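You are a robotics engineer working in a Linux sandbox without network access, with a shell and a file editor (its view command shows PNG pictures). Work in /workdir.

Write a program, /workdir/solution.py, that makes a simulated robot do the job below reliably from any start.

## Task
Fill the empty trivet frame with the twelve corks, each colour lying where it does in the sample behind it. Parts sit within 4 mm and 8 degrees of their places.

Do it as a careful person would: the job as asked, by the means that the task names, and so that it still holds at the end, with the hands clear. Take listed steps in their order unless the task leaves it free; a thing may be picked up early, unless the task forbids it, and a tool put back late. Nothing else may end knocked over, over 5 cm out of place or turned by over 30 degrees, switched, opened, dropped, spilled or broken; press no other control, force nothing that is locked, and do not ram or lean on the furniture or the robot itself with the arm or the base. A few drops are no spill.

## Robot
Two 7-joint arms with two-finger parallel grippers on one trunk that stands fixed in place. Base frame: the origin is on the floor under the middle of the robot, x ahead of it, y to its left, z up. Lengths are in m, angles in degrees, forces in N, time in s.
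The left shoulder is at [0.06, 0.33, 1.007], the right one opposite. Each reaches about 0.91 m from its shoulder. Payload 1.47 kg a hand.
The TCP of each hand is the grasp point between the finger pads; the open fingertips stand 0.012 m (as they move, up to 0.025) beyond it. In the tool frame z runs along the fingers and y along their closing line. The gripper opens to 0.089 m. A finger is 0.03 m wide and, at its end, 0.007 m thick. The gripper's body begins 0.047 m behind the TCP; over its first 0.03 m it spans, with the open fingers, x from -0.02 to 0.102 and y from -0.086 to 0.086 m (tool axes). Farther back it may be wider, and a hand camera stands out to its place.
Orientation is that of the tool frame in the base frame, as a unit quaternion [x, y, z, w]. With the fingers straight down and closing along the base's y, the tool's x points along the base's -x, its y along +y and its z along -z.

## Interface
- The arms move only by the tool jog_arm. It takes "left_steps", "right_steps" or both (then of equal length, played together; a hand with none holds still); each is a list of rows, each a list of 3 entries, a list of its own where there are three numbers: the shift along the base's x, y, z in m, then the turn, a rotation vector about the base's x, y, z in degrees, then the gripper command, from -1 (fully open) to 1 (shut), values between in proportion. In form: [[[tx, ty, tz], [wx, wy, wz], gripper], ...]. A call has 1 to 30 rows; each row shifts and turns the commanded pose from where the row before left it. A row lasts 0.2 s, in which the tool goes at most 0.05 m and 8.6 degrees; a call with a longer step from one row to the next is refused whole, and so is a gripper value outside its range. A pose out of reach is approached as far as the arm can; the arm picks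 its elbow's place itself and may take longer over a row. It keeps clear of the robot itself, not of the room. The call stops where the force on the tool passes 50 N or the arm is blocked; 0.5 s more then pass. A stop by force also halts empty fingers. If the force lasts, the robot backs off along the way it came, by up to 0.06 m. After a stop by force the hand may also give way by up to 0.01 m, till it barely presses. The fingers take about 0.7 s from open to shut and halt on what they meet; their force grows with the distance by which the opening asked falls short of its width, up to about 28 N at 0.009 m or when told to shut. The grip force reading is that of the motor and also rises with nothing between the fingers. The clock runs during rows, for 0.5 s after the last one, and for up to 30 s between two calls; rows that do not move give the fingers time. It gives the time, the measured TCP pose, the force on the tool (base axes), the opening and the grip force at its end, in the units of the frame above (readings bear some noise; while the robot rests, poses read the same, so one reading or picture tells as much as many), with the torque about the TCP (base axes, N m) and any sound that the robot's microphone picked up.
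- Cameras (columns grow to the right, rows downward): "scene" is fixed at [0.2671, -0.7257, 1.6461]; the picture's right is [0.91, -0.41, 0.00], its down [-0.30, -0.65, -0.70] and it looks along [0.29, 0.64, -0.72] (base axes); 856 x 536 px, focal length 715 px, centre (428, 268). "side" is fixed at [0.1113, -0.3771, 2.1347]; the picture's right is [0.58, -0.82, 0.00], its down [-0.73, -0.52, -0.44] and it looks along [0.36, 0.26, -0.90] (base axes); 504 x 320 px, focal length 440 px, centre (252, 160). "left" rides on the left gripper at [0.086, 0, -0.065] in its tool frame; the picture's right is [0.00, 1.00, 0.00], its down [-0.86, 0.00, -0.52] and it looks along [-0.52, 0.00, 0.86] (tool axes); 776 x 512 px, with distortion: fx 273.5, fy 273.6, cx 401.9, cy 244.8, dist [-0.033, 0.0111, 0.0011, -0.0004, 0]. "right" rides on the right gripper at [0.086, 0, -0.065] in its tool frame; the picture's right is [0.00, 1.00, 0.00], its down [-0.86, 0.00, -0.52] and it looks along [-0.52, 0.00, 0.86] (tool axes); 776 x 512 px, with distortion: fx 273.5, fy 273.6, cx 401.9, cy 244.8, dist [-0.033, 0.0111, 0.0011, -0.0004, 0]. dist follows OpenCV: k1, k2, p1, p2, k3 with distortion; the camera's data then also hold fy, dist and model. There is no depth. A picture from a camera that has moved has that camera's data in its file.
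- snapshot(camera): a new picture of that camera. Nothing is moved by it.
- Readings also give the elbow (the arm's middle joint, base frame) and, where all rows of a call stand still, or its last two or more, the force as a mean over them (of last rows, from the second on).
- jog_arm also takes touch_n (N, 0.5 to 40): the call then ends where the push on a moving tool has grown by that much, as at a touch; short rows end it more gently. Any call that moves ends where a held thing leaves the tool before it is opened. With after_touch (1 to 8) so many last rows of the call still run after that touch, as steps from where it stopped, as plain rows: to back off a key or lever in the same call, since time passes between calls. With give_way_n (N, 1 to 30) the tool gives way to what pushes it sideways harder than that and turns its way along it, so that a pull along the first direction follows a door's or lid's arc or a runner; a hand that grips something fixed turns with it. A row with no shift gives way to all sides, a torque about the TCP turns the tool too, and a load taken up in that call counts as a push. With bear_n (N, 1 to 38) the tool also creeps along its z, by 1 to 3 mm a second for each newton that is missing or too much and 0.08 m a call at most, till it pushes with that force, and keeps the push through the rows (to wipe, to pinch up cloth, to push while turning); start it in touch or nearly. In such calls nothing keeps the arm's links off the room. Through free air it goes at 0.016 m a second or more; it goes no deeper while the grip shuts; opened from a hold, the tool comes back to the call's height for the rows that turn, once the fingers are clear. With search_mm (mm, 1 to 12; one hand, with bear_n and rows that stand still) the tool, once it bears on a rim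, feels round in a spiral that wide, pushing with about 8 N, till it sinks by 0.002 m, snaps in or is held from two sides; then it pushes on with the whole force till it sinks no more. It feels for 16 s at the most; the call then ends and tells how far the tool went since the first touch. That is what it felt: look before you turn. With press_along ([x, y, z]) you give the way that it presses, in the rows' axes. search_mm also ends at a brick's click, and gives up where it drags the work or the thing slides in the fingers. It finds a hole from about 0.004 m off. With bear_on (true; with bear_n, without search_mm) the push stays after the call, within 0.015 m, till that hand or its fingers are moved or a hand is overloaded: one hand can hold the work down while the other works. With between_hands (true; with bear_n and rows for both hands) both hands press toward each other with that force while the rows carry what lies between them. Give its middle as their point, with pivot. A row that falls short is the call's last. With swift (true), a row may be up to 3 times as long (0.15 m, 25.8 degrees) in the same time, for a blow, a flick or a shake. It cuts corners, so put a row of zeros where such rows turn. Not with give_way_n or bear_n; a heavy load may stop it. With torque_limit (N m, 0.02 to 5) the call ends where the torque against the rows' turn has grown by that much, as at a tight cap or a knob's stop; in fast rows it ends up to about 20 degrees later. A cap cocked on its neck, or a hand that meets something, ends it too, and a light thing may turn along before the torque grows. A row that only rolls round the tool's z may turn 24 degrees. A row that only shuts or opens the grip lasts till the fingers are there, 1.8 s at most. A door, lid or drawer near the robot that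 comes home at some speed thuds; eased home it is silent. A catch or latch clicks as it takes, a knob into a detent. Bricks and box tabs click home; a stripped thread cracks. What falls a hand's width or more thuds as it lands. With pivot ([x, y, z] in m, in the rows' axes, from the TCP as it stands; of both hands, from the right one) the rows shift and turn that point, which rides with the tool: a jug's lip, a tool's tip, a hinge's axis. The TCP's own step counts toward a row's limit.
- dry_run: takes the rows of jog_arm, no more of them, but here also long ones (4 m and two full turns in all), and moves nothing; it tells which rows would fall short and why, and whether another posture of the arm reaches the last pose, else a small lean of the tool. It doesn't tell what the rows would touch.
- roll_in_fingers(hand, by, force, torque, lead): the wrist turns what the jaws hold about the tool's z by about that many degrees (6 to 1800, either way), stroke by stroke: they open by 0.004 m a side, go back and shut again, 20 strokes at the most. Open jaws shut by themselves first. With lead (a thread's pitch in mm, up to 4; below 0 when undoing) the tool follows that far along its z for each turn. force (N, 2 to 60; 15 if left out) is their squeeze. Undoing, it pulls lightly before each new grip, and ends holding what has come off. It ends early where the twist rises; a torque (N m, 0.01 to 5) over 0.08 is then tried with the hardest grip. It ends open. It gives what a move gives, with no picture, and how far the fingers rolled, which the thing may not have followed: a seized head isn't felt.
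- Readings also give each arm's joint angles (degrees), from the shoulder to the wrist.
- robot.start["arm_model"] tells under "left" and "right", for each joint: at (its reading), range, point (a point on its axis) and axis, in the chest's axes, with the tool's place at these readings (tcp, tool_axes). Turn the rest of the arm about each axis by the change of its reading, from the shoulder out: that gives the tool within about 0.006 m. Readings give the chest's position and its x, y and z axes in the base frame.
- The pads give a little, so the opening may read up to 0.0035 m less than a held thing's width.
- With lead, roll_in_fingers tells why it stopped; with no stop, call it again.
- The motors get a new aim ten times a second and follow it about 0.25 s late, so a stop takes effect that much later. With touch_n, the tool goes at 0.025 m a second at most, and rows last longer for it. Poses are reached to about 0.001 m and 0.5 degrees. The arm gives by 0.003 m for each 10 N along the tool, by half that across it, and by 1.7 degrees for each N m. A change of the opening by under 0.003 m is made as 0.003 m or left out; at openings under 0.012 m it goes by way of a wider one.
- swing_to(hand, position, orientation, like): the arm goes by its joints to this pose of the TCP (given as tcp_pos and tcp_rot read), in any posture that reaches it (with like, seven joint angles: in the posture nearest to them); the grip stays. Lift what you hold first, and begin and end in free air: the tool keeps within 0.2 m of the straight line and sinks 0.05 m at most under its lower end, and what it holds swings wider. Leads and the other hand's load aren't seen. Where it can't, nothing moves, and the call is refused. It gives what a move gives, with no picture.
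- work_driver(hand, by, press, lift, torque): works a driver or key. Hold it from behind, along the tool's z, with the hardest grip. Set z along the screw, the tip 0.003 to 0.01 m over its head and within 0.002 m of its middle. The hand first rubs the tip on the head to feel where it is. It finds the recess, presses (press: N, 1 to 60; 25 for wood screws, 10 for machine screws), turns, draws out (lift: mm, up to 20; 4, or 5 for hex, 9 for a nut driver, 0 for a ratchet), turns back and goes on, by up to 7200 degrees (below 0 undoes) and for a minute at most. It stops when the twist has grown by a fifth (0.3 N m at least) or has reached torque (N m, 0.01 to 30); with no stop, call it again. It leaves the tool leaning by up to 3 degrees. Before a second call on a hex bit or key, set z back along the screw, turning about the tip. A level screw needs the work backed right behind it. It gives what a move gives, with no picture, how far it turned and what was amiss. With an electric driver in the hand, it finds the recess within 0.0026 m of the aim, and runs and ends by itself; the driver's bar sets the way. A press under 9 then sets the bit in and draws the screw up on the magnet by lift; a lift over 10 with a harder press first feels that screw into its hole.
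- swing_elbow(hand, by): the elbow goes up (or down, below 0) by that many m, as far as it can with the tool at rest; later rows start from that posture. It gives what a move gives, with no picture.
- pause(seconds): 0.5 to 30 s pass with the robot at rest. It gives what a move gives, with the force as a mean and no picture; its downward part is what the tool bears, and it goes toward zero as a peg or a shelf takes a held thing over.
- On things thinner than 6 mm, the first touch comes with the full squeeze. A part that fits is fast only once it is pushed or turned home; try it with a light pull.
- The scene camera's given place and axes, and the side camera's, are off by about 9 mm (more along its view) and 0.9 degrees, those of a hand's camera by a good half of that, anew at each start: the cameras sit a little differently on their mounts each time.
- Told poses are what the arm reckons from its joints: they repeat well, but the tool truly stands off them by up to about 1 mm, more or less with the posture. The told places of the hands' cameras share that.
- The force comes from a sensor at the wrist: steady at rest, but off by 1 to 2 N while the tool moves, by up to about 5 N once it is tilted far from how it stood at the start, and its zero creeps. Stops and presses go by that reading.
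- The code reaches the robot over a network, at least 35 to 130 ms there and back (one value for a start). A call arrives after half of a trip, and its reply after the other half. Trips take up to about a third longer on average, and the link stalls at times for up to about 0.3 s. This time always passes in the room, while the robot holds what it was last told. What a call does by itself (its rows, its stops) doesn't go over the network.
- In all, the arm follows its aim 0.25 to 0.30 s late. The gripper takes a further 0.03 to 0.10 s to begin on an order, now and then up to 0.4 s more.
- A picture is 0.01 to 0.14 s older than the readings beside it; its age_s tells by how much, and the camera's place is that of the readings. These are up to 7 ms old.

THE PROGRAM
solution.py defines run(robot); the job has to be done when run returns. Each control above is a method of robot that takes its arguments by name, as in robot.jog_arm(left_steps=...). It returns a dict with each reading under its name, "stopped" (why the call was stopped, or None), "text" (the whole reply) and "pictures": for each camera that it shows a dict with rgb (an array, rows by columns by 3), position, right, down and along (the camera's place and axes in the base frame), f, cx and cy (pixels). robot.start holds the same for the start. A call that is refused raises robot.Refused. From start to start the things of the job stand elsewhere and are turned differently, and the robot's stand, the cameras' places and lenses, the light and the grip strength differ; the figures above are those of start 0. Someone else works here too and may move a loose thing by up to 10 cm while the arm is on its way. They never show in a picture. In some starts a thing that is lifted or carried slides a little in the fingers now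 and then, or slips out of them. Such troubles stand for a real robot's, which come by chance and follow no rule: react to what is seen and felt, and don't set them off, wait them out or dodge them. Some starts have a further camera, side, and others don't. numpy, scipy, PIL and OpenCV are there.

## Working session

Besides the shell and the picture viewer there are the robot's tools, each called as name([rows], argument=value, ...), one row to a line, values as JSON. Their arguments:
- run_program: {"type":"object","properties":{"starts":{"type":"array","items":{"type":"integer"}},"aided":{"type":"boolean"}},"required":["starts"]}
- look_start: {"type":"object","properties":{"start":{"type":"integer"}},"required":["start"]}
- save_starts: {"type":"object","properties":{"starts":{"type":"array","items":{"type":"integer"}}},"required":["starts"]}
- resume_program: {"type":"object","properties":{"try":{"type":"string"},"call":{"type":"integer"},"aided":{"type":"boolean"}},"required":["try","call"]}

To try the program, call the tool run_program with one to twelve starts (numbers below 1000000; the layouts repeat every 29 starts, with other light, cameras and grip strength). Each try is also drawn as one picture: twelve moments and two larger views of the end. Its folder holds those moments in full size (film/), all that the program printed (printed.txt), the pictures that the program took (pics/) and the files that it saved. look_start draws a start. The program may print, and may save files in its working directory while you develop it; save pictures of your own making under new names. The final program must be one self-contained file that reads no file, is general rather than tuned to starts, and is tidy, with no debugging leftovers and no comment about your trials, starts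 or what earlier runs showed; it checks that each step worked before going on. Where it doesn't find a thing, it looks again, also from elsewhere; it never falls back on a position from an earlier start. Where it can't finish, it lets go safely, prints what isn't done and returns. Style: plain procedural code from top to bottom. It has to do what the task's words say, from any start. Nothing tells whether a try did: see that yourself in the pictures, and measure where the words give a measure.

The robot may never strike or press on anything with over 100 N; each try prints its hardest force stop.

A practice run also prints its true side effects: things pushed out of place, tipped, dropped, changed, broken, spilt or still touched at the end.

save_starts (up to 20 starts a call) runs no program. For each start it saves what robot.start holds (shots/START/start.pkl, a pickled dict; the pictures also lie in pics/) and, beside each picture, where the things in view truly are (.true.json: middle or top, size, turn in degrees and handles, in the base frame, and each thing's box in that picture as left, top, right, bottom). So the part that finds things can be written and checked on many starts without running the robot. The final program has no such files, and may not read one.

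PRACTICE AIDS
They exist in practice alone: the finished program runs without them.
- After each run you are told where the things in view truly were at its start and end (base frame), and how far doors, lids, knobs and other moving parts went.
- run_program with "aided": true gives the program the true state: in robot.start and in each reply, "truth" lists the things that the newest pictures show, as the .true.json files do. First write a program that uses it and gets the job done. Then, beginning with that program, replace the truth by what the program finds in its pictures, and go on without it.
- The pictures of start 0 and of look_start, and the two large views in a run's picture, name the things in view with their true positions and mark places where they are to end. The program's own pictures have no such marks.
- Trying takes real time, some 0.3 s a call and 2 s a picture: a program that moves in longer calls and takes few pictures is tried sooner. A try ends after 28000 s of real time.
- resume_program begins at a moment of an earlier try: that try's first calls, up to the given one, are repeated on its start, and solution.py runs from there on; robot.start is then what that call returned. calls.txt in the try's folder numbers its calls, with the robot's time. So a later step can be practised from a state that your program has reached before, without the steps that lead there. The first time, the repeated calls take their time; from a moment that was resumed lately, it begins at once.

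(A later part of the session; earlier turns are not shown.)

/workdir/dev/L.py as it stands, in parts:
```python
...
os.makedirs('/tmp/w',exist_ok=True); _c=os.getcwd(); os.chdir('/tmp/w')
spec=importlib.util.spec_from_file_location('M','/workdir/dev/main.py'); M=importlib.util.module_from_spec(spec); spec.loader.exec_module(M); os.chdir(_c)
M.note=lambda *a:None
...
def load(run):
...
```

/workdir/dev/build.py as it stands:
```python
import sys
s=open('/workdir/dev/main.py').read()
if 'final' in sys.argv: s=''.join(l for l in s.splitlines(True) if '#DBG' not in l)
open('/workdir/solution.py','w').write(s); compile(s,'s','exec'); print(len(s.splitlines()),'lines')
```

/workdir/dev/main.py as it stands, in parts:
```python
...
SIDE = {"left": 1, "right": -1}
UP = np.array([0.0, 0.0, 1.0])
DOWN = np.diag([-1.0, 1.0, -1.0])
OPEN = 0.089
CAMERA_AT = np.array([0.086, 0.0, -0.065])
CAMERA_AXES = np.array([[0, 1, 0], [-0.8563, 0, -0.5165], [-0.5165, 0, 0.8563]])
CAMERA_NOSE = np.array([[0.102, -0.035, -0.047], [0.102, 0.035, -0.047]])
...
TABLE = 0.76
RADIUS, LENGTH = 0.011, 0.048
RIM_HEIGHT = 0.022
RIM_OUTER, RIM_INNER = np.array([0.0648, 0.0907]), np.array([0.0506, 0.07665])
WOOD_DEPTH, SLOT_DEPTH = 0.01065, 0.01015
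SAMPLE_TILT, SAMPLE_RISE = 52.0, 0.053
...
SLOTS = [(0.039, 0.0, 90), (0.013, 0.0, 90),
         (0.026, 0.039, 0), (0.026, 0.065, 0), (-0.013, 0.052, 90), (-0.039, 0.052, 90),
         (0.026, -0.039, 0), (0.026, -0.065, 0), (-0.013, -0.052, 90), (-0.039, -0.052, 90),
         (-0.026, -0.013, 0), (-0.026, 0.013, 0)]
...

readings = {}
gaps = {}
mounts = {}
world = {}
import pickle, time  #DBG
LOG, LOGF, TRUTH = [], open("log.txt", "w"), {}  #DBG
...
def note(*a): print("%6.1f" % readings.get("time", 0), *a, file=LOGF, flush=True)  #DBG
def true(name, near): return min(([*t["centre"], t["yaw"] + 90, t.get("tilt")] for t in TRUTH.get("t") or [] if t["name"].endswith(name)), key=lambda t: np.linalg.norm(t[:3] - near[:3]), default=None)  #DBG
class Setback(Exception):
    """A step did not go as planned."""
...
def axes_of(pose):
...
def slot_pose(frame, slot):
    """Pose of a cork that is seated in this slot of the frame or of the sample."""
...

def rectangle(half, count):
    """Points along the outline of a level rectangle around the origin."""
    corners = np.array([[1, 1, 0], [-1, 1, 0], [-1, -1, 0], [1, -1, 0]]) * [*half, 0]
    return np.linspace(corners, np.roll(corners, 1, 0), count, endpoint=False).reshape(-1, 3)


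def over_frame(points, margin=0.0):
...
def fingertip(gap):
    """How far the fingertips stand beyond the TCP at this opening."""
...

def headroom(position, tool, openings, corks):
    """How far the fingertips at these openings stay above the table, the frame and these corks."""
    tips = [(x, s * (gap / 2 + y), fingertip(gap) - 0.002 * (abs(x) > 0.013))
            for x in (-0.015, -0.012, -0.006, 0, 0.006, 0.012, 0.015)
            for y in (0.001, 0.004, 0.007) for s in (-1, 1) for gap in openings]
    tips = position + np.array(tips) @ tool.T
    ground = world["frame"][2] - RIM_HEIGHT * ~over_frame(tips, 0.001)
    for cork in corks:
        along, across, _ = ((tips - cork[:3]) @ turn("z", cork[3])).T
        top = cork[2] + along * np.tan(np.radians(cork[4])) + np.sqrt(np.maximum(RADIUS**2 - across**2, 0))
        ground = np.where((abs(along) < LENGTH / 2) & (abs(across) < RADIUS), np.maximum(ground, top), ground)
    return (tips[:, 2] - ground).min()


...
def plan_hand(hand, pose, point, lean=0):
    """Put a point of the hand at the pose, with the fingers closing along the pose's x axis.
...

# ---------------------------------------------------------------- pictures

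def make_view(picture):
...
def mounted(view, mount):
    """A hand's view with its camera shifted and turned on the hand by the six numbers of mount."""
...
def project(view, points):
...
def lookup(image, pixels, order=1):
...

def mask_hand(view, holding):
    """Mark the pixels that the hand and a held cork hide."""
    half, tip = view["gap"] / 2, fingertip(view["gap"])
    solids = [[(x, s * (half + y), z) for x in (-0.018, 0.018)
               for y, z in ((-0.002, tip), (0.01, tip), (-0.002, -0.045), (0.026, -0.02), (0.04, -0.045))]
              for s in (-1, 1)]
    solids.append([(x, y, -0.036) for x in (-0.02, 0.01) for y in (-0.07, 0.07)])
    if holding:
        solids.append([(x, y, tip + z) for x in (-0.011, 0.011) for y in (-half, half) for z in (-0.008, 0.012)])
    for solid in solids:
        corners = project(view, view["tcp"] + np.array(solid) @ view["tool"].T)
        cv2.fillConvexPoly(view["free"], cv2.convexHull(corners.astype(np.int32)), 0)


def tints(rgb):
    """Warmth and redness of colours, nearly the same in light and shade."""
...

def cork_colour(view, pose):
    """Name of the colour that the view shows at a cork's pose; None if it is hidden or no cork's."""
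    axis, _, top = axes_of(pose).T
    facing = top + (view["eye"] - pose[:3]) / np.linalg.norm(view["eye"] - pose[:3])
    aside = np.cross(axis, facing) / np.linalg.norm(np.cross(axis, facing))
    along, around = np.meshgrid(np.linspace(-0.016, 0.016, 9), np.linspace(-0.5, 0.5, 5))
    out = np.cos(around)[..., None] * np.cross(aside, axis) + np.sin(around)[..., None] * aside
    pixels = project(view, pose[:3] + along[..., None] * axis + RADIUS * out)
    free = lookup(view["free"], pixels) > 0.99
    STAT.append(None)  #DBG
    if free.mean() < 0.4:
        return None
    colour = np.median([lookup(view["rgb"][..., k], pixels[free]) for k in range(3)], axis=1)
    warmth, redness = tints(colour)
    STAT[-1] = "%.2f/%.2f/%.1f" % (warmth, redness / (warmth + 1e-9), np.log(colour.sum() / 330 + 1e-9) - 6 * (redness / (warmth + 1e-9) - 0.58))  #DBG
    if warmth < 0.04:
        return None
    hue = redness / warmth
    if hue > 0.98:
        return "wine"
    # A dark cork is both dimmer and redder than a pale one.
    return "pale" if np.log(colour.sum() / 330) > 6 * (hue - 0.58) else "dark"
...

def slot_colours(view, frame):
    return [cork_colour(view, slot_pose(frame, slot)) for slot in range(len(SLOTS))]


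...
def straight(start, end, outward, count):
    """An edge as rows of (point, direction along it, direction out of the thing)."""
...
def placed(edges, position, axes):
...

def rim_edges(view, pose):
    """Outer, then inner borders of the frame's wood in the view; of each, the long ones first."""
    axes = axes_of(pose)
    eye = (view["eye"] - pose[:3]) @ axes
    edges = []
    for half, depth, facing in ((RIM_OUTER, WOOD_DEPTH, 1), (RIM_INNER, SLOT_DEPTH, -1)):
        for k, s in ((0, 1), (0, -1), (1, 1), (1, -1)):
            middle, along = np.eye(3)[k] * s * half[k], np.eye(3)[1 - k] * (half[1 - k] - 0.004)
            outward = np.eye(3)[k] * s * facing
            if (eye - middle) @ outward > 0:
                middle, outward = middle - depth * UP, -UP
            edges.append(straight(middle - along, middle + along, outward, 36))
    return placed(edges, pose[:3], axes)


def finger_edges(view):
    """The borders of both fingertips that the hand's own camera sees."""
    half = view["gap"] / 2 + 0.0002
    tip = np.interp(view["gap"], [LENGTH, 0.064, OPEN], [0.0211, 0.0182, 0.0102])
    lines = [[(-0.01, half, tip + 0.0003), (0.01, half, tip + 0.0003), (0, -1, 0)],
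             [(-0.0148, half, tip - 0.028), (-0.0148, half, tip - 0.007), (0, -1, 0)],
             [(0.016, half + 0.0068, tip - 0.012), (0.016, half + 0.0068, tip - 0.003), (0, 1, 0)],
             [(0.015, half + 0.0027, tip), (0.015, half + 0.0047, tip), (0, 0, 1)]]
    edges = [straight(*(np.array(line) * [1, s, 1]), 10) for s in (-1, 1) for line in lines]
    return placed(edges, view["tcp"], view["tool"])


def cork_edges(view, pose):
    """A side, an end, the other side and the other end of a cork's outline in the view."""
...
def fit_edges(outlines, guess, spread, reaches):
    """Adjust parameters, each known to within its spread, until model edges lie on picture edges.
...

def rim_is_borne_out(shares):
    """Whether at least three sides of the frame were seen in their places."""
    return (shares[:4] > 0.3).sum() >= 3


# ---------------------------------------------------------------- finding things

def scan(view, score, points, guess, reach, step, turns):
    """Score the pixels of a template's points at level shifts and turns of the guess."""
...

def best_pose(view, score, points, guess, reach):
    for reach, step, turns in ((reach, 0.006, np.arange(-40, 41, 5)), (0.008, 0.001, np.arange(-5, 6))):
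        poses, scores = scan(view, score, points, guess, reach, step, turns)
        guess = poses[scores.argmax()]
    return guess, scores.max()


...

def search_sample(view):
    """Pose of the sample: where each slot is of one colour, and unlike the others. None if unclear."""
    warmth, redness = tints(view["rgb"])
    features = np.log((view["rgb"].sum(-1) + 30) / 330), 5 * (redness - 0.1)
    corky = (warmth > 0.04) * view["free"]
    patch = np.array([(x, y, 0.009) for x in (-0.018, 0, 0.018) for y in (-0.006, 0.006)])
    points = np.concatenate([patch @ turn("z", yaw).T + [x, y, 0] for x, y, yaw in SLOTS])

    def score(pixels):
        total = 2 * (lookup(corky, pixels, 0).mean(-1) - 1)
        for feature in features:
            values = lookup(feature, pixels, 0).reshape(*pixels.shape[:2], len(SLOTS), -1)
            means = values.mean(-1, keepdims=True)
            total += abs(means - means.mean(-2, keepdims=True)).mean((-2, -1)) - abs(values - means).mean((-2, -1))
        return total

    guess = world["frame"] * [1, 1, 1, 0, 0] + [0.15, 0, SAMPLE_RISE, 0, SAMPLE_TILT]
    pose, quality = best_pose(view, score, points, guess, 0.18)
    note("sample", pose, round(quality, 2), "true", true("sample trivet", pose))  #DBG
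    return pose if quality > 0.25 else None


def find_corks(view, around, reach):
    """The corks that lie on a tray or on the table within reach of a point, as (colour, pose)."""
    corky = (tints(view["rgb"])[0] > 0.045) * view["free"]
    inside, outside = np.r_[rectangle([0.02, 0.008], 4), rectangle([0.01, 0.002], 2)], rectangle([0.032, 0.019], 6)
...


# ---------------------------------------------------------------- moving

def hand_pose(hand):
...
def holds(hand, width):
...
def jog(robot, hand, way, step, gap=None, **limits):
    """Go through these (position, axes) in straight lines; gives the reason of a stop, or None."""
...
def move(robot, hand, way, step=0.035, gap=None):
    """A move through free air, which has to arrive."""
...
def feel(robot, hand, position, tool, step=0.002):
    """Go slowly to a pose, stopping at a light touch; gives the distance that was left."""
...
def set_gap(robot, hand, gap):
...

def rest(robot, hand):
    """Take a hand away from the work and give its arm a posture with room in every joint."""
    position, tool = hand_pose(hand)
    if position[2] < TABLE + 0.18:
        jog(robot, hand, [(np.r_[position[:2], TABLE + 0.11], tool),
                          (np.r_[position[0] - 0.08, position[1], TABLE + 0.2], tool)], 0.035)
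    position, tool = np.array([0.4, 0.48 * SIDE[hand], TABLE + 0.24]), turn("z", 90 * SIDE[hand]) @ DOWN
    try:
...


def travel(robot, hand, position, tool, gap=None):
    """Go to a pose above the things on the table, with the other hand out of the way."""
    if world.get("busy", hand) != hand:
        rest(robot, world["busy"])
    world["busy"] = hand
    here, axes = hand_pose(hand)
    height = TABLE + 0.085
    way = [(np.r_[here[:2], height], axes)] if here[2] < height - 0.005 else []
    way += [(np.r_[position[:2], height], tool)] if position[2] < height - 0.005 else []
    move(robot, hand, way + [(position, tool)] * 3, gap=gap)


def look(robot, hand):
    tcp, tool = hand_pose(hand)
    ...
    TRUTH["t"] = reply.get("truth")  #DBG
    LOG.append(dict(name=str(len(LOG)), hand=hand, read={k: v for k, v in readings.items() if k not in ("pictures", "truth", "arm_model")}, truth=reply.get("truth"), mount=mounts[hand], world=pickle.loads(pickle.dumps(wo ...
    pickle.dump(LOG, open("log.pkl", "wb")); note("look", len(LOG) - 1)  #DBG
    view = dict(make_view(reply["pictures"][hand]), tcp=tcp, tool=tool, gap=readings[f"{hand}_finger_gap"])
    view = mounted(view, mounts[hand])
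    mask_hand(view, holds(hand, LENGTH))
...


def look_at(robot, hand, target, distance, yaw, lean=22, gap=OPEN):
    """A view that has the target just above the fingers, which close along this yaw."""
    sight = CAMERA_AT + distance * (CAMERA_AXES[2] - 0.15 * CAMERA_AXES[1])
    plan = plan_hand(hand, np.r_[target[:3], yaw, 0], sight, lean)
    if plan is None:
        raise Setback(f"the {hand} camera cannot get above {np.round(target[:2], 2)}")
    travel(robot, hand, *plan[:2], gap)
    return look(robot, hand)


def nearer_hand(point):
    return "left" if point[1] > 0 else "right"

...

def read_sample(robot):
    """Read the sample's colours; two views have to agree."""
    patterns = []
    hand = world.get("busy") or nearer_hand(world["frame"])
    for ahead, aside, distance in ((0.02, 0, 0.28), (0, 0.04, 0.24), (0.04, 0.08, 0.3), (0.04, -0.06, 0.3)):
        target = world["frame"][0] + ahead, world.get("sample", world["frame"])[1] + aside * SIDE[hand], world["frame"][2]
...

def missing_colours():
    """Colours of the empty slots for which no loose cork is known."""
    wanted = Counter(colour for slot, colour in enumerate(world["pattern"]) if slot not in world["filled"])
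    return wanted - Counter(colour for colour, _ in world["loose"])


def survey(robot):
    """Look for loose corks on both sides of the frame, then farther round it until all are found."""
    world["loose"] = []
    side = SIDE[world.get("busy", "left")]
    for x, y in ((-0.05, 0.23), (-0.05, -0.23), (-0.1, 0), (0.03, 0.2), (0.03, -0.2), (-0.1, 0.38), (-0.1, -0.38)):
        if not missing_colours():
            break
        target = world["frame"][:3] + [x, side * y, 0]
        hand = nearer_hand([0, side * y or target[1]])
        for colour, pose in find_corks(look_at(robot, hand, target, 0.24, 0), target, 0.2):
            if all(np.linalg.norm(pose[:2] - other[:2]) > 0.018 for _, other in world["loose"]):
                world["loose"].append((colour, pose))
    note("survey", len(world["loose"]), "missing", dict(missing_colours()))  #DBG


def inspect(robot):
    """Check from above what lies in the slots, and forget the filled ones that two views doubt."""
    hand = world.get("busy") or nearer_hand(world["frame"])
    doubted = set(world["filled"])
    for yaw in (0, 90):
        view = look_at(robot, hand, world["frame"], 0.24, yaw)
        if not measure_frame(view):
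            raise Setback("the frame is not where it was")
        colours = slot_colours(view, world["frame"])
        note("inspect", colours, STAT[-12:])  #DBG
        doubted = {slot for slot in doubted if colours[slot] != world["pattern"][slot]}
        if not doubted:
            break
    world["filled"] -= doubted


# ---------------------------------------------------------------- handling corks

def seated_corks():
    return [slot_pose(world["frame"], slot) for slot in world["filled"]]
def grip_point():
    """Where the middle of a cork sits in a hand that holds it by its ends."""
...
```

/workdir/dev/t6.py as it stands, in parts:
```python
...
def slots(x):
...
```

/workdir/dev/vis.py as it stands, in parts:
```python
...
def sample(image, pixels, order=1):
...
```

```bash
cd /workdir; cp dev/main.py dev/main1.py; python - <<'E'
s=open('dev/main.py').read()
def rep(a,b):
    global s
    assert s.count(a)==1,(a,s.count(a)); s=s.replace(a,b)
def between(a,b,new):
    global s
    i=s.index(a); j=s.index(b,i) if b else len(s); s=s[:i]+new+s[j:]
rep("WOOD_DEPTH, SLOT_DEPTH = 0.01065, 0.01015","WOOD_DEPTH = 0.01065")
rep('''def headroom(''','''def grip_point(width=LENGTH):
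    """Where the middle of a cork sits in a hand that holds it by its ends, or by its sides."""
    return np.array([0, 0, fingertip(width) + (0.001 if width == LENGTH else -0.007)])


def sight_point(distance, below):
    """A point at this distance from the hand's camera, this far below the middle of its picture."""
    return CAMERA_AT + distance * (CAMERA_AXES[2] + below * CAMERA_AXES[1])


def headroom(''')
rep('''def mask_hand(''','''def paint(mask, view, points, value):
    """Set the mask to the value within the outline of these points."""
    cv2.fillConvexPoly(mask, cv2.convexHull(project(view, points).reshape(-1, 2).astype(np.int32)), value)


def mask_hand(''')
rep('''        corners = project(view, view["tcp"] + np.array(solid) @ view["tool"].T)
        cv2.fillConvexPoly(view["free"], cv2.convexHull(corners.astype(np.int32)), 0)
''','''        paint(view["free"], view, view["tcp"] + np.array(solid) @ view["tool"].T, 0)
''')
between('def cork_colour(','def slot_colours','''def colour_names(rgb):
    """For each colour the name of the corks that have it, or an empty name."""
    warmth, redness = tints(rgb)
    hue = redness / np.maximum(warmth, 0.01)
    # A dark cork is both dimmer and redder than a pale one.
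    pale = np.log(rgb.sum(-1) / 330 + 0.01) > 10 * (hue - 0.615)
    return np.select([warmth < 0.04, hue > 0.98, pale], ["", "wine", "pale"], "dark")


def cork_colour(view, pose):
    """Name of the colour that the view shows at a cork's pose; empty if it is hidden or no cork's."""
    axis, _, top = axes_of(pose).T
    facing = top + (view["eye"] - pose[:3]) / np.linalg.norm(view["eye"] - pose[:3])
    aside = np.cross(axis, facing) / np.linalg.norm(np.cross(axis, facing))
    along, around = np.meshgrid(np.linspace(-0.016, 0.016, 9), np.linspace(-0.5, 0.5, 5))
    out = np.cos(around)[..., None] * np.cross(aside, axis) + np.sin(around)[..., None] * aside
    pixels = project(view, pose[:3] + along[..., None] * axis + RADIUS * out)
    free = lookup(view["free"], pixels) > 0.99
    STAT.append(None)  #DBG
    if free.mean() < 0.4:
        return ""
    colour = np.median([lookup(view["rgb"][..., k], pixels[free]) for k in range(3)], axis=1)
    w, r = tints(colour); STAT[-1] = "%.2f/%.2f/%.1f" % (w, r / (w + 1e-9), np.log(colour.sum() / 330 + 1e-9) - 10 * (r / (w + 1e-9) - 0.615))  #DBG
    return str(colour_names(colour))
STAT = []  #DBG


''')
between('def rim_edges(','def finger_edges','''def rim_edges(view, pose):
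    """The four outer borders of the frame's wood in the view."""
    axes = axes_of(pose)
    eye = (view["eye"] - pose[:3]) @ axes
    edges = []
    for k, s in ((0, 1), (0, -1), (1, 1), (1, -1)):
        outward = np.eye(3)[k] * s
        middle, along = outward * RIM_OUTER[k], np.eye(3)[1 - k] * (RIM_OUTER[1 - k] - 0.004)
        if (eye - middle) @ outward > 0:
            middle, outward = middle - WOOD_DEPTH * UP, -UP
        edges.append(straight(middle - along, middle + along, outward, 48))
    return placed(edges, pose[:3], axes)


''')
between('def rim_is_borne_out','# ---------------------------------------------------------------- finding','''def fit_rim(view, guess, reaches):
    """The frame's pose near the guess, and how many of its sides the view bears out."""
    pose, (shares,) = fit_edges(lambda x: [(view, "wood", rim_edges(view, x))],
                                guess, [0.01, 0.01, 0.002, 3, 0], reaches)
    note("frame", pose, np.round(shares, 2), "true", true("trivet frame", pose))  #DBG
    return pose, (shares > 0.3).sum()


''')
between('def best_pose(','def search_sample','''def best_pose(view, score, points, guess, reach, swing):
    for reach, step, turns in ((reach, 0.005, np.arange(-swing, swing + 1, 5)), (0.008, 0.001, np.arange(-5, 6))):
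        poses, scores = scan(view, score, points, guess, reach, step, turns)
        guess = poses[scores.argmax()]
    return guess, scores.max()


def search_frame(view, guess, reach):
    """Rough pose of the frame: a ring of wood, with none around it or in its empty slots."""
    warmth, redness = tints(view["rgb"])
    wood = ((warmth > 0.07) & (redness < 0.15)) * view["free"]
    rings = np.concatenate([rectangle(RIM_OUTER + grown, 6) for grown in (-0.01, -0.004, 0.005, 0.012)])
    felt = np.reshape([(*SLOTS[slot][:2], -0.01) for slot in empty_slots()], (-1, 3))
    weights = np.r_[np.repeat([2, -2], len(rings) // 2) / len(rings), [-0.05] * len(felt)]
    pose, score = best_pose(view, lambda pixels: lookup(wood, pixels, 0) @ weights,
                            np.r_[rings, felt], guess, reach, 45)
    note("search_frame", pose, round(score, 2))  #DBG
    return pose


def measure_frame(view, guess):
    """Set the frame's pose from a view, if that shows three of its sides close to the guess."""
    pose, sides = fit_rim(view, guess, (10, 6, 3, 3))
    if sides >= 3:
        world["frame"] = np.r_[pose[:2], guess[2], pose[3:]]
    return sides >= 3


''')
rep('''best_pose(view, score, points, guess, 0.18)''','''best_pose(view, score, points, guess, 0.18, 40)''')
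between('def find_corks(','# ---------------------------------------------------------------- moving','''def cork_template():
    """Points within a cork's outline and as many around it, as seen from above."""
    return np.r_[rectangle([0.02, 0.008], 4), rectangle([0.01, 0.002], 2)], rectangle([0.032, 0.019], 6)


def is_new(pose, corks):
    return all(np.linalg.norm(pose[:2] - other[:2]) > 0.018 for _, other in corks)


def find_corks(view, around, reach):
    """The corks that lie on a tray or on the table within reach of a point, as (colour, pose)."""
    corky = (tints(view["rgb"])[0] > 0.045) * view["free"]
    inside, outside = cork_template()
    weights = np.repeat([1, -1], len(inside)) / len(inside)
    level = world["frame"][2] - RIM_HEIGHT + RADIUS + 0.003
    poses, scores = scan(view, lambda pixels: lookup(corky, pixels, 0) @ weights, np.r_[inside, outside],
                         np.r_[around[:2], level, 0, 0], reach, 0.004, np.arange(-90, 90, 15))
    scores[over_frame(poses[:, :3])] = 0
    corks = []
    while scores.max() > 0.5:
        guess = poses[scores.argmax()]
        sc = scores.max()  #DBG
        scores[np.linalg.norm(poses[:, :2] - guess[:2], axis=1) < 0.019] = 0
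        colour = cork_colour(view, guess)
        if not colour:
            continue
        pose, (shares,) = fit_edges(lambda x: [(view, colour, cork_edges(view, x))],
                                    guess, [0.01, 0.01, 0.004, 10, 0], (10, 6, 3, 3))
        if shares.mean() > 0.55 or sc > 0.8: note("  cork?", colour, STAT[-1], pose, round(sc, 2), np.round(shares, 2), "true", true("cork", pose))  #DBG
        if is_new(pose, corks) and shares.mean() > 0.65 and abs(pose[2] - level) < 0.012:
            corks.append((colour, pose))
    return corks


def find_stray(view, colour):
    """Rough pose of a cork of this colour that lies on the frame and is not known to be seated, or None."""
    frame = world["frame"]
    known = np.zeros_like(view["free"])
    if colour != "wine":
        paint(known, view, frame[:3] + rectangle(RIM_OUTER + 0.003, 1) @ axes_of(frame).T, 1)
        paint(known, view, frame[:3] + rectangle(RIM_INNER - 0.002, 1) @ axes_of(frame).T, 0)
    for slot in world["filled"]:
        paint(known, view, cork_edges(view, slot_pose(frame, slot))[..., 0, :], int(world["pattern"][slot] == colour))
    unexplained = np.where(colour_names(view["rgb"]) == colour, 1 - known, -0.5) * view["free"]
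    inside, outside = cork_template()

    def score(pixels):
        within, around = np.split(lookup(unexplained, pixels, 0), 2, -1)
        return within.mean(-1) - np.maximum(around, 0).mean(-1)

    pose, quality = best_pose(view, score, np.r_[inside, outside], frame + [0, 0, RADIUS, 0, 0], RIM_OUTER[1], 90)
    note("NOTE stray?", colour, pose, round(quality, 2), "true", true("cork", pose))  #DBG
    return pose if quality > 0.3 and over_frame(pose[:3], 0.01) else None


''')
rep('''def rest(robot, hand):
    """Take a hand away from the work and give its arm a posture with room in every joint."""
    position, tool = hand_pose(hand)
    if position[2] < TABLE + 0.18:
        jog(robot, hand, [(np.r_[position[:2], TABLE + 0.11], tool),
                          (np.r_[position[0] - 0.08, position[1], TABLE + 0.2], tool)], 0.035)
''','''def rest(robot, hand):
    """Take a hand away from the work and give its arm a posture with room in every joint."""
    (x, y, z), tool = hand_pose(hand)
    if z < TABLE + 0.2:
        jog(robot, hand, [(np.array([x, y, max(z, TABLE + 0.11)]), tool),
                          (np.array([x - 0.08, y, TABLE + 0.22]), tool)], 0.035)
''')
between('def travel(','def look(','''def travel(robot, hand, position, tool, gap=None):
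    """Go to a pose by a way above the things on the table, with the other hand out of the way."""
    if world.get("busy", hand) != hand:
        rest(robot, world["busy"])
    world["busy"] = hand
    here, axes = hand_pose(hand)
    way = []
    if np.linalg.norm(position[:2] - here[:2]) > 0.02 or tool[:, 1] @ axes[:, 1] < 0.95:
        way = [(np.r_[end[:2], max(end[2], TABLE + 0.085)], turned) for end, turned in ((here, axes), (position, tool))]
    move(robot, hand, way + [(position, tool)] * 3, gap=gap)


''')
rep('''    sight = CAMERA_AT + distance * (CAMERA_AXES[2] - 0.15 * CAMERA_AXES[1])
    plan = plan_hand(hand, np.r_[target[:3], yaw, 0], sight, lean)
    if plan is None:
        raise Setback(f"the {hand} camera cannot get above {np.round(target[:2], 2)}")
    travel(robot, hand, *plan[:2], gap)
''','''    travel(robot, hand, *reach_for(hand, np.r_[target[:3], yaw, 0], sight_point(distance, -0.15), lean), gap)
''')
rep('''# ---------------------------------------------------------------- pictures
''','''def reach_for(hand, pose, point, lean=0):
    plan = plan_hand(hand, pose, point, lean)
    if plan is None:
        raise Setback(f"the {hand} hand cannot get to {np.round(pose[:2], 2)}")
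    return plan[:2]


# ---------------------------------------------------------------- pictures
''')
rep('''def rectangle(''','''def empty_slots():
    return [slot for slot in range(len(SLOTS)) if slot not in world["filled"]]


def seated_corks():
    return [slot_pose(world["frame"], slot) for slot in world["filled"]]


def rectangle(''')
between('def nearer_hand(','def read_sample','''def nearer_hand(y):
    return "left" if y > 0 else "right"


# ---------------------------------------------------------------- surveying

def locate_frame(robot):
    """Find the frame from high above the table."""
    height = world["frame"][2] if "frame" in world else TABLE + RIM_HEIGHT
    for x, y in ((0.6, 0), (0.6, 0.15), (0.6, -0.15), (0.5, 0.05), (0.68, -0.05)):
        view = look_at(robot, nearer_hand(y), [x, y, height], 0.35, 0)
        if measure_frame(view, search_frame(view, np.array([x, y, height, 0, 0]), 0.25)):
            return
    raise Setback("the frame was not found")


def calibrate(robot, hand):
    """Work out how the hand's camera sits from views of the frame and of the fingertips."""
    views = [look_at(robot, hand, world["frame"][:3] - [0.02, 0, 0], 0.24, 0)]
    if not measure_frame(views[0], search_frame(views[0], world["frame"], 0.03)):
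        raise Setback("the frame is not where it was")
    views += [look_at(robot, hand, world["frame"][:3] - [0.02, 0, 0], 0.175, yaw, lean, LENGTH)
              for yaw, lean in ((0, 6), (90, 20))]

    def outlines(x, count, fingers):
        seen = [mounted(view, x[:6]) for view in views[:count]]
        return ([(view, "wood", rim_edges(view, x[6:])) for view in seen]
                + [(view, "finger", finger_edges(view)) for view in seen if fingers])

    spread = [0.004, 0.004, 0.007, 0.01, 0.01, 0.01, 0.02, 0.02, 0.002, 5, 0]
    x = np.r_[np.zeros(6), world["frame"]]
    for count in (1, 2, 3):
        x, _ = fit_edges(lambda x: outlines(x, count, False), x, spread, (20, 14, 8, 4))
    x, shares = fit_edges(lambda x: outlines(x, 3, True), x, spread, (10, 6, 4, 3, 3))
    note("calibrated", hand, x[:3] * 1e3, np.degrees(x[3:6]), x[6:], [np.round(s[:4], 2) for s in shares[:3]], np.mean(shares[3:], 1), "true", true("trivet frame", x[6:]))  #DBG
    if min((sides > 0.3).sum() for sides in shares[:3]) < 3 or np.mean(shares[3:]) < 0.4:
        raise Setback(f"the {hand} camera's views of the frame do not agree")
    mounts[hand], world["frame"] = x[:6], x[6:]


''')
rep('''    hand = world.get("busy") or nearer_hand(world["frame"])
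    for ahead''','''    hand = world["busy"]
    for ahead''')
rep('''mount=mounts[hand]''','''mount=mounts.get(hand, np.zeros(6))''')
rep('''mounted(view, mounts[hand])''','''mounted(view, mounts.get(hand, np.zeros(6)))''')
between('def missing_colours',None,'''def missing_colours():
    """Colours of the empty slots for which no loose cork is known."""
    wanted = Counter(world["pattern"][slot] for slot in empty_slots())
    return wanted - Counter(colour for colour, _ in world["loose"])


def survey(robot):
    """Look for loose corks on both sides of the frame, then all round it until none is missing."""
    world["loose"] = []
    side = SIDE[world["busy"]]
    for x, y in ((-0.05, 0.23), (-0.05, -0.23), (-0.1, -0.05), (-0.12, -0.36), (0.03, -0.16),
                 (0.03, 0.16), (-0.12, 0.36), (-0.1, 0.05)):
        if not missing_colours():
            break
        target = world["frame"][:3] + [x, side * y, 0]
        for colour, pose in find_corks(look_at(robot, nearer_hand(side * y), target, 0.24, 0), target, 0.2):
            if is_new(pose, world["loose"]):
                world["loose"].append((colour, pose))
    note("survey", len(world["loose"]), "missing", dict(missing_colours()))  #DBG


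def frame_views(robot):
    """Two views of the frame from above, crosswise to each other, each taken only when it is needed."""
    for yaw in (0, 90):
        view = look_at(robot, nearer_hand(world["frame"][1]), world["frame"], 0.22, yaw)
        if not measure_frame(view, world["frame"]):
            raise Setback("the frame is not where it was")
        yield view


def inspect(robot):
    """Forget the filled slots in which no view from above shows the right colour."""
    doubted = set(world["filled"])
    for view in frame_views(robot):
        colours = slot_colours(view, world["frame"])
        note("inspect", colours, STAT[-12:])  #DBG
        doubted = {slot for slot in doubted if colours[slot] != world["pattern"][slot]}
        if not doubted:
            break
    world["filled"] -= doubted


# ---------------------------------------------------------------- handling corks

def next_job():
    """Share the loose corks out among the empty slots; gives the first slot's (hand, cork, slot) or None."""
    empty = empty_slots()

    def effort(hand, pose):
        plan = plan_hand(hand, pose, grip_point())
        return plan[2] - 30 * SIDE[hand] * (pose[1] - world["frame"][1]) if plan else 1e4

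    costs = np.array([np.add.outer([effort(hand, slot_pose(world["frame"], slot)) for slot in empty],
                                   [effort(hand, pose) for _, pose in world["loose"]]) for hand in SIDE])
    for k, (colour, _) in enumerate(world["loose"]):
        costs[:, [world["pattern"][slot] != colour for slot in empty], k] = 1e5
    for row, k in zip(*linear_sum_assignment(costs.min(0))):
        if costs[:, row, k].min() < 1e3:
            return list(SIDE)[costs[:, row, k].argmin()], k, empty[row]
    return None


def plan_grip(hand, cork, width):
    """The deepest grip of this width on a cork that clears what lies around it.

    Gives the TCP's position, the tool's axes and how much higher than usual the grip is.
    """
    others = seated_corks() + [pose for _, pose in world["loose"]]
    grips = []
    for offset in (0, 0.004, -0.004, 0.008, -0.008):
        position, tool = reach_for(hand, cork + [0, 0, 0, 90 * (width < LENGTH), 0], grip_point(width) + [offset, 0, 0])
        short = max(0, 0.001 - headroom(position, tool, (width, width + SLACK), others))
        grips.append((position + short * UP, tool, short))
    return min(grips, key=lambda grip: round(grip[2] / 0.002))


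def grasp(robot, hand, cork, width):
    """Shut the fingers on a cork's ends or sides and lift it; gives its middle in the tool frame, or None."""
    position, tool, _ = plan_grip(hand, cork, width)
    travel(robot, hand, position + 0.03 * UP, tool, width + SLACK)
    if feel(robot, hand, position, tool, 0.005) < 0.005:
        set_gap(robot, hand, 0)
        if not holds(hand, width):
            set_gap(robot, hand, width + SLACK)
    position, tool = hand_pose(hand)
    move(robot, hand, [(position + 0.045 * UP, tool)], 0.015)
    return (cork[:3] - position) @ tool * [1, 0, 1] if holds(hand, width) else None


def lay_down(robot, hand):
    """Lay the held cork where this hand last found one."""
    width = LENGTH if readings[f"{hand}_finger_gap"] > 0.035 else 2 * RADIUS
    position, tool = reach_for(hand, sources[hand] + [0, 0, 0, 90 * (width < LENGTH), 0], grip_point(width))
    travel(robot, hand, position + 0.04 * UP, tool)
    feel(robot, hand, position - 0.015 * UP, tool, 0.004)
    set_gap(robot, hand, readings[f"{hand}_finger_gap"] + 0.008)
    move(robot, hand, [(position + 0.04 * UP, tool)], 0.015)


def set_aside(robot, hand, cork, widths):
    """Move an awkwardly lying cork to a free place, by the first of these grips that holds it."""
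    for width in widths:
        if hand in sources and grasp(robot, hand, cork, width) is not None:
            lay_down(robot, hand)
            return
    raise Setback("a cork lies where the fingers cannot take it")


def pick(robot, hand, index):
    """Take a loose cork by its ends after a close look; gives its middle in the tool frame."""
    colour, cork = world["loose"].pop(index)
    position, tool = reach_for(hand, cork, grip_point())
    travel(robot, hand, position + 0.04 * UP, tool, LENGTH + SLACK)
    seen = [pose for name, pose in find_corks(look(robot, hand), cork, 0.012) if name == colour]
    if not seen:
        raise Setback(f"a {colour} cork is not where it was")
    held = grasp(robot, hand, seen[0], LENGTH) if plan_grip(hand, seen[0], LENGTH)[2] < 0.005 else None
    if held is None:
        set_aside(robot, hand, seen[0], [2 * RADIUS])
        raise Setback(f"a {colour} cork could not be taken by its ends")
    sources[hand] = seen[0]
    return held


def place(robot, hand, slot, held):
    """Measure the frame from beside it, lower the held cork into its slot and let go."""
    frame, (x, y, yaw) = world["frame"], SLOTS[slot]
    _, tool = reach_for(hand, slot_pose(frame, slot), held)
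    near_rim = frame[:3] + axes_of(frame) @ ([-RIM_OUTER[0], y, 0] if yaw else [x, RIM_OUTER[1] * SIDE[hand], 0])
    travel(robot, hand, near_rim - tool @ sight_point(0.18, 0.02), tool)
    if not measure_frame(look(robot, hand), frame):
        raise Setback("the frame is not where it was")
    position, tool = reach_for(hand, slot_pose(world["frame"], slot), held)
    # The way in runs square to the cork's axis, so that a tilted cork slides past the slot's ends.
    out = UP - tool[2, 1] * tool[:, 1]
    out /= out[2]
    travel(robot, hand, position + 0.04 * out, tool)
    pose, sides = fit_rim(look(robot, hand), world["frame"], (4, 3))
    if sides < 2: note("NOTE hover sides", sides)  #DBG
    if sides < 1:
        raise Setback("the frame is not where it was")
    release = LENGTH + 0.006
    short = max(0, 0.001 - headroom(position, tool, (LENGTH, release), seated_corks()))
    if feel(robot, hand, position + 0.017 * out, tool, 0.005) < 0.003:
        jog(robot, hand, [(position + 0.0155 * out, tool), (position + short * out, tool)], 0.0015, touch_n=2.5)
    note("LOWERED", slot, "to", round((hand_pose(hand)[0] - position)[2] * 1e3, 1), "planned", round(short * 1e3, 1), "lean/tilt", np.round(np.degrees(np.arcsin(tool[2, :2]))), "held", held * 1e3, "axial", round((hand_pose(hand)[0] - position) @ tool[:, 1] * 1e3, 1))  #DBG
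    if not holds(hand, LENGTH):
        raise Setback("a cork slipped out of the fingers")
    if hand_pose(hand)[0][2] > position[2] + max(0.014, short + 0.003):
        raise Setback("something is in the way above a slot")
    set_gap(robot, hand, release)
    move(robot, hand, [(position + 0.03 * out, tool)], 0.01)


def seat(robot, hand, slot):
    """Feel the height of the cork in a slot and nudge it in if it is high; says whether it is seated."""
    cork = slot_pose(world["frame"], slot)
    _, tool = reach_for(hand, cork, grip_point())
    axis = axes_of(cork)[:, 0]
    # The lowest place of the shut fingertips does the work.
    toe = np.array([-0.012 * np.clip(tool[2, 0] / 0.2, -1, 1), -0.007 * np.clip(tool[2, 1] / 0.1, -1, 1), fingertip(0)])
    top = cork[:3] + RADIUS * UP - tool @ toe
    for nudges_left in (2, 1, 0):
        travel(robot, hand, top + 0.02 * UP, tool, 0)
        feel(robot, hand, top - 0.005 * UP, tool)
        height = hand_pose(hand)[0][2] - top[2]
        note("PROBE", slot, round(height * 1e3, 1))  #DBG
        move(robot, hand, [(top + 0.02 * UP, tool)], 0.01)
        if not 0.0025 < height < 0.011 or not nudges_left:
            break
        for end in (axis, -axis):
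            face = top + 0.003 * UP + (0.007 + (tool @ (toe * [0, 1, 0])) @ end) * end
            move(robot, hand, [(face + 0.031 * end + 0.017 * UP, tool)], 0.01)
            if feel(robot, hand, face + 0.031 * end, tool, 0.003) < 0.004:
                feel(robot, hand, face + 0.0195 * end, tool)
            move(robot, hand, [(hand_pose(hand)[0] + 0.002 * end, tool), (face + 0.025 * end + 0.017 * UP, tool)], 0.01)
    return -0.0035 < height <= 0.0025


def clear_stray(robot):
    """Look on the frame for a missing cork; seat it if it lies at a slot of its colour, else take it off."""
    strays = ((colour, find_stray(view, colour)) for view in frame_views(robot) for colour in missing_colours())
    colour, cork = next(((colour, cork) for colour, cork in strays if cork is not None), (None, None))
    if cork is None:
        return
    cork[2] = world["frame"][2]
    plans = {hand: plan_hand(hand, cork, grip_point()) for hand in SIDE}
    hand = min(SIDE, key=lambda hand: (plans[hand][2] if plans[hand] else 1e4) + 1e3 * (hand not in sources))
    for slot in empty_slots():
        off = cork - slot_pose(world["frame"], slot)
        is_near = np.linalg.norm(off[:2]) < 0.007 and abs(np.sin(np.radians(off[3]))) < 0.2
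        if is_near and colour == world["pattern"][slot] and seat(robot, hand, slot):
            world["filled"].add(slot)
            return
    set_aside(robot, hand, cork, [LENGTH, 2 * RADIUS])
    survey(robot)


def let_go(robot, hand):
    """Lay down a cork that the hand still holds, and take the hand away."""
    if gaps[hand] == 0 and readings[f"{hand}_finger_gap"] > 0.015 and hand in sources:
        try:
            lay_down(robot, hand)
        except Setback:
            position, tool = hand_pose(hand)
            if gaps[hand] == 0:
                feel(robot, hand, np.r_[position[:2], TABLE + 0.025], tool, 0.005)
                set_gap(robot, hand, min(OPEN, readings[f"{hand}_finger_gap"] + 0.008))
    rest(robot, hand)


# ---------------------------------------------------------------- the job

def work(robot):
    """Do what is left of the job, from a fresh look at everything."""
    locate_frame(robot)
    for hand in ("right", "left"):
        if hand not in mounts:
            calibrate(robot, hand)
    if "pattern" not in world:
        read_sample(robot)
    survey(robot)
    if missing_colours():
        clear_stray(robot)
    while job := next_job():
        hand, cork, slot = job
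        note("JOB", hand, slot, world["loose"][cork])  #DBG
        place(robot, hand, slot, pick(robot, hand, cork))
        if not seat(robot, hand, slot):
            raise Setback("a cork did not go into its slot")
        world["filled"].add(slot)
    inspect(robot)
    if empty_slots():
        raise Setback("no cork of the right colour is in sight and in reach")


def run(robot):
    readings.update(robot.start)
    world.update(filled=set(), loose=[])
    for hand in SIDE:
        gaps[hand] = OPEN
        rest(robot, hand)
    most_filled, tries_left = 0, TRIES
    while tries_left:
        try:
            work(robot)
            trouble = None
        except (Setback, robot.Refused) as setback:
            trouble = str(setback)
            note("SETBACK", trouble)  #DBG
        if "busy" in world:
            let_go(robot, world["busy"])
        if trouble is None:
            print("All twelve corks are seated as in the sample.")
            return
        tries_left = TRIES if len(world["filled"]) > most_filled else tries_left - 1
        most_filled = max(most_filled, len(world["filled"]))
    print(f"Not done: {len(empty_slots())} of the {len(SLOTS)} slots are not filled, because {trouble}.")
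''')
rep("OPEN = 0.089\n","OPEN = 0.089\nSLACK = 0.018  # how much wider than a cork the fingers open to take it\n")
rep("readings = {}\n","TRIES = 5  # fresh attempts in a row that may fail without filling a slot\n\nreadings = {}\n")
rep("world = {}\n","sources = {}\nworld = {}\n")
open('dev/main.py','w').write(s)
E
python dev/build.py; python - <<'E'
import sys; sys.path.insert(0,'/workdir/dev')
from L import *
M.note=lambda *a: print(*a)
for r,i in (('6',15),('8',25),('11',25),('14',21),('7',15),('4',0)):
    Lg=load('012_start'+r); v=view(Lg[i]); M.fit_rim(v,M.world['frame'],(10,6,3,3))
M.search_frame(v,M.world['frame'],0.25)
M.world.update(loose=[],filled=set(range(12)),pattern=['wine']*12); print(M.next_job())
M.world.update(loose=[],filled=set(range(11))); print(M.next_job())
M.world.update(loose=[('pale',np.array([.5,.2,.77,0,0]))],filled=set(range(12))); print(M.next_job())
E
```

```text
901 lines
frame [0.643 0.095 0.783 0.337 0.   ] [0.69 0.69 1.   0.  ] true [0.641, 0.094, 0.771, 0.0, 0]
frame [0.74  0.03  0.783 0.008 0.   ] [0.9  0.88 0.   0.27] true [0.74, 0.03, 0.771, 0.0, 0]
frame [ 0.738  0.039  0.783 -1.086  0.   ] [1.   1.   0.19 0.25] true [0.738, 0.04, 0.771, -1.0, 0]
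frame [ 0.744 -0.01   0.783 -3.668  0.   ] [0.   1.   0.83 0.81] true [0.743, -0.011, 0.771, -4.0, 0]
frame [ 0.64  -0.071  0.783  0.072  0.   ] [0.65 0.65 1.   0.  ] true [0.64, -0.07, 0.771, 0.0, 0]
frame [ 0.773 -0.043  0.781  5.207  0.   ] [1.   0.92 0.15 0.04] true [0.586, -0.016, 0.771, 7.0, 0]
search_frame [ 0.592 -0.019  0.782  7.     0.   ] 0.79
None
None
None
```

```bash
cd /workdir; python - <<'E'
s=open('dev/main.py').read()
def rep(a,b):
    global s
    assert s.count(a)==1,(a,s.count(a)); s=s.replace(a,b)
i=s.index('def measure_frame('); j=s.index('def search_sample'); m=s[i:j]; s=s[:i]+s[j:]
rep('def search_frame(',m+'def search_frame(')
rep('''    """Rough pose of the frame: a ring of wood, with none around it or in its empty slots."""''','''    """Look for a ring of wood, with none around it or in its empty slots, and measure it as the frame."""''')
rep('''round(score, 2))  #DBG
    return pose
''','''round(score, 2))  #DBG
    return score > 0.45 and measure_frame(view, pose)
''')
rep('''measure_frame(view, search_frame(view, np.array([x, y, height, 0, 0]), 0.25))''','''search_frame(view, np.array([x, y, height, 0, 0]), 0.25)''')
rep('''measure_frame(views[0], search_frame(views[0], world["frame"], 0.03))''','''search_frame(views[0], world["frame"], 0.03)''')
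open('dev/main.py','w').write(s)
E
python dev/build.py
```

```text
901 lines
```

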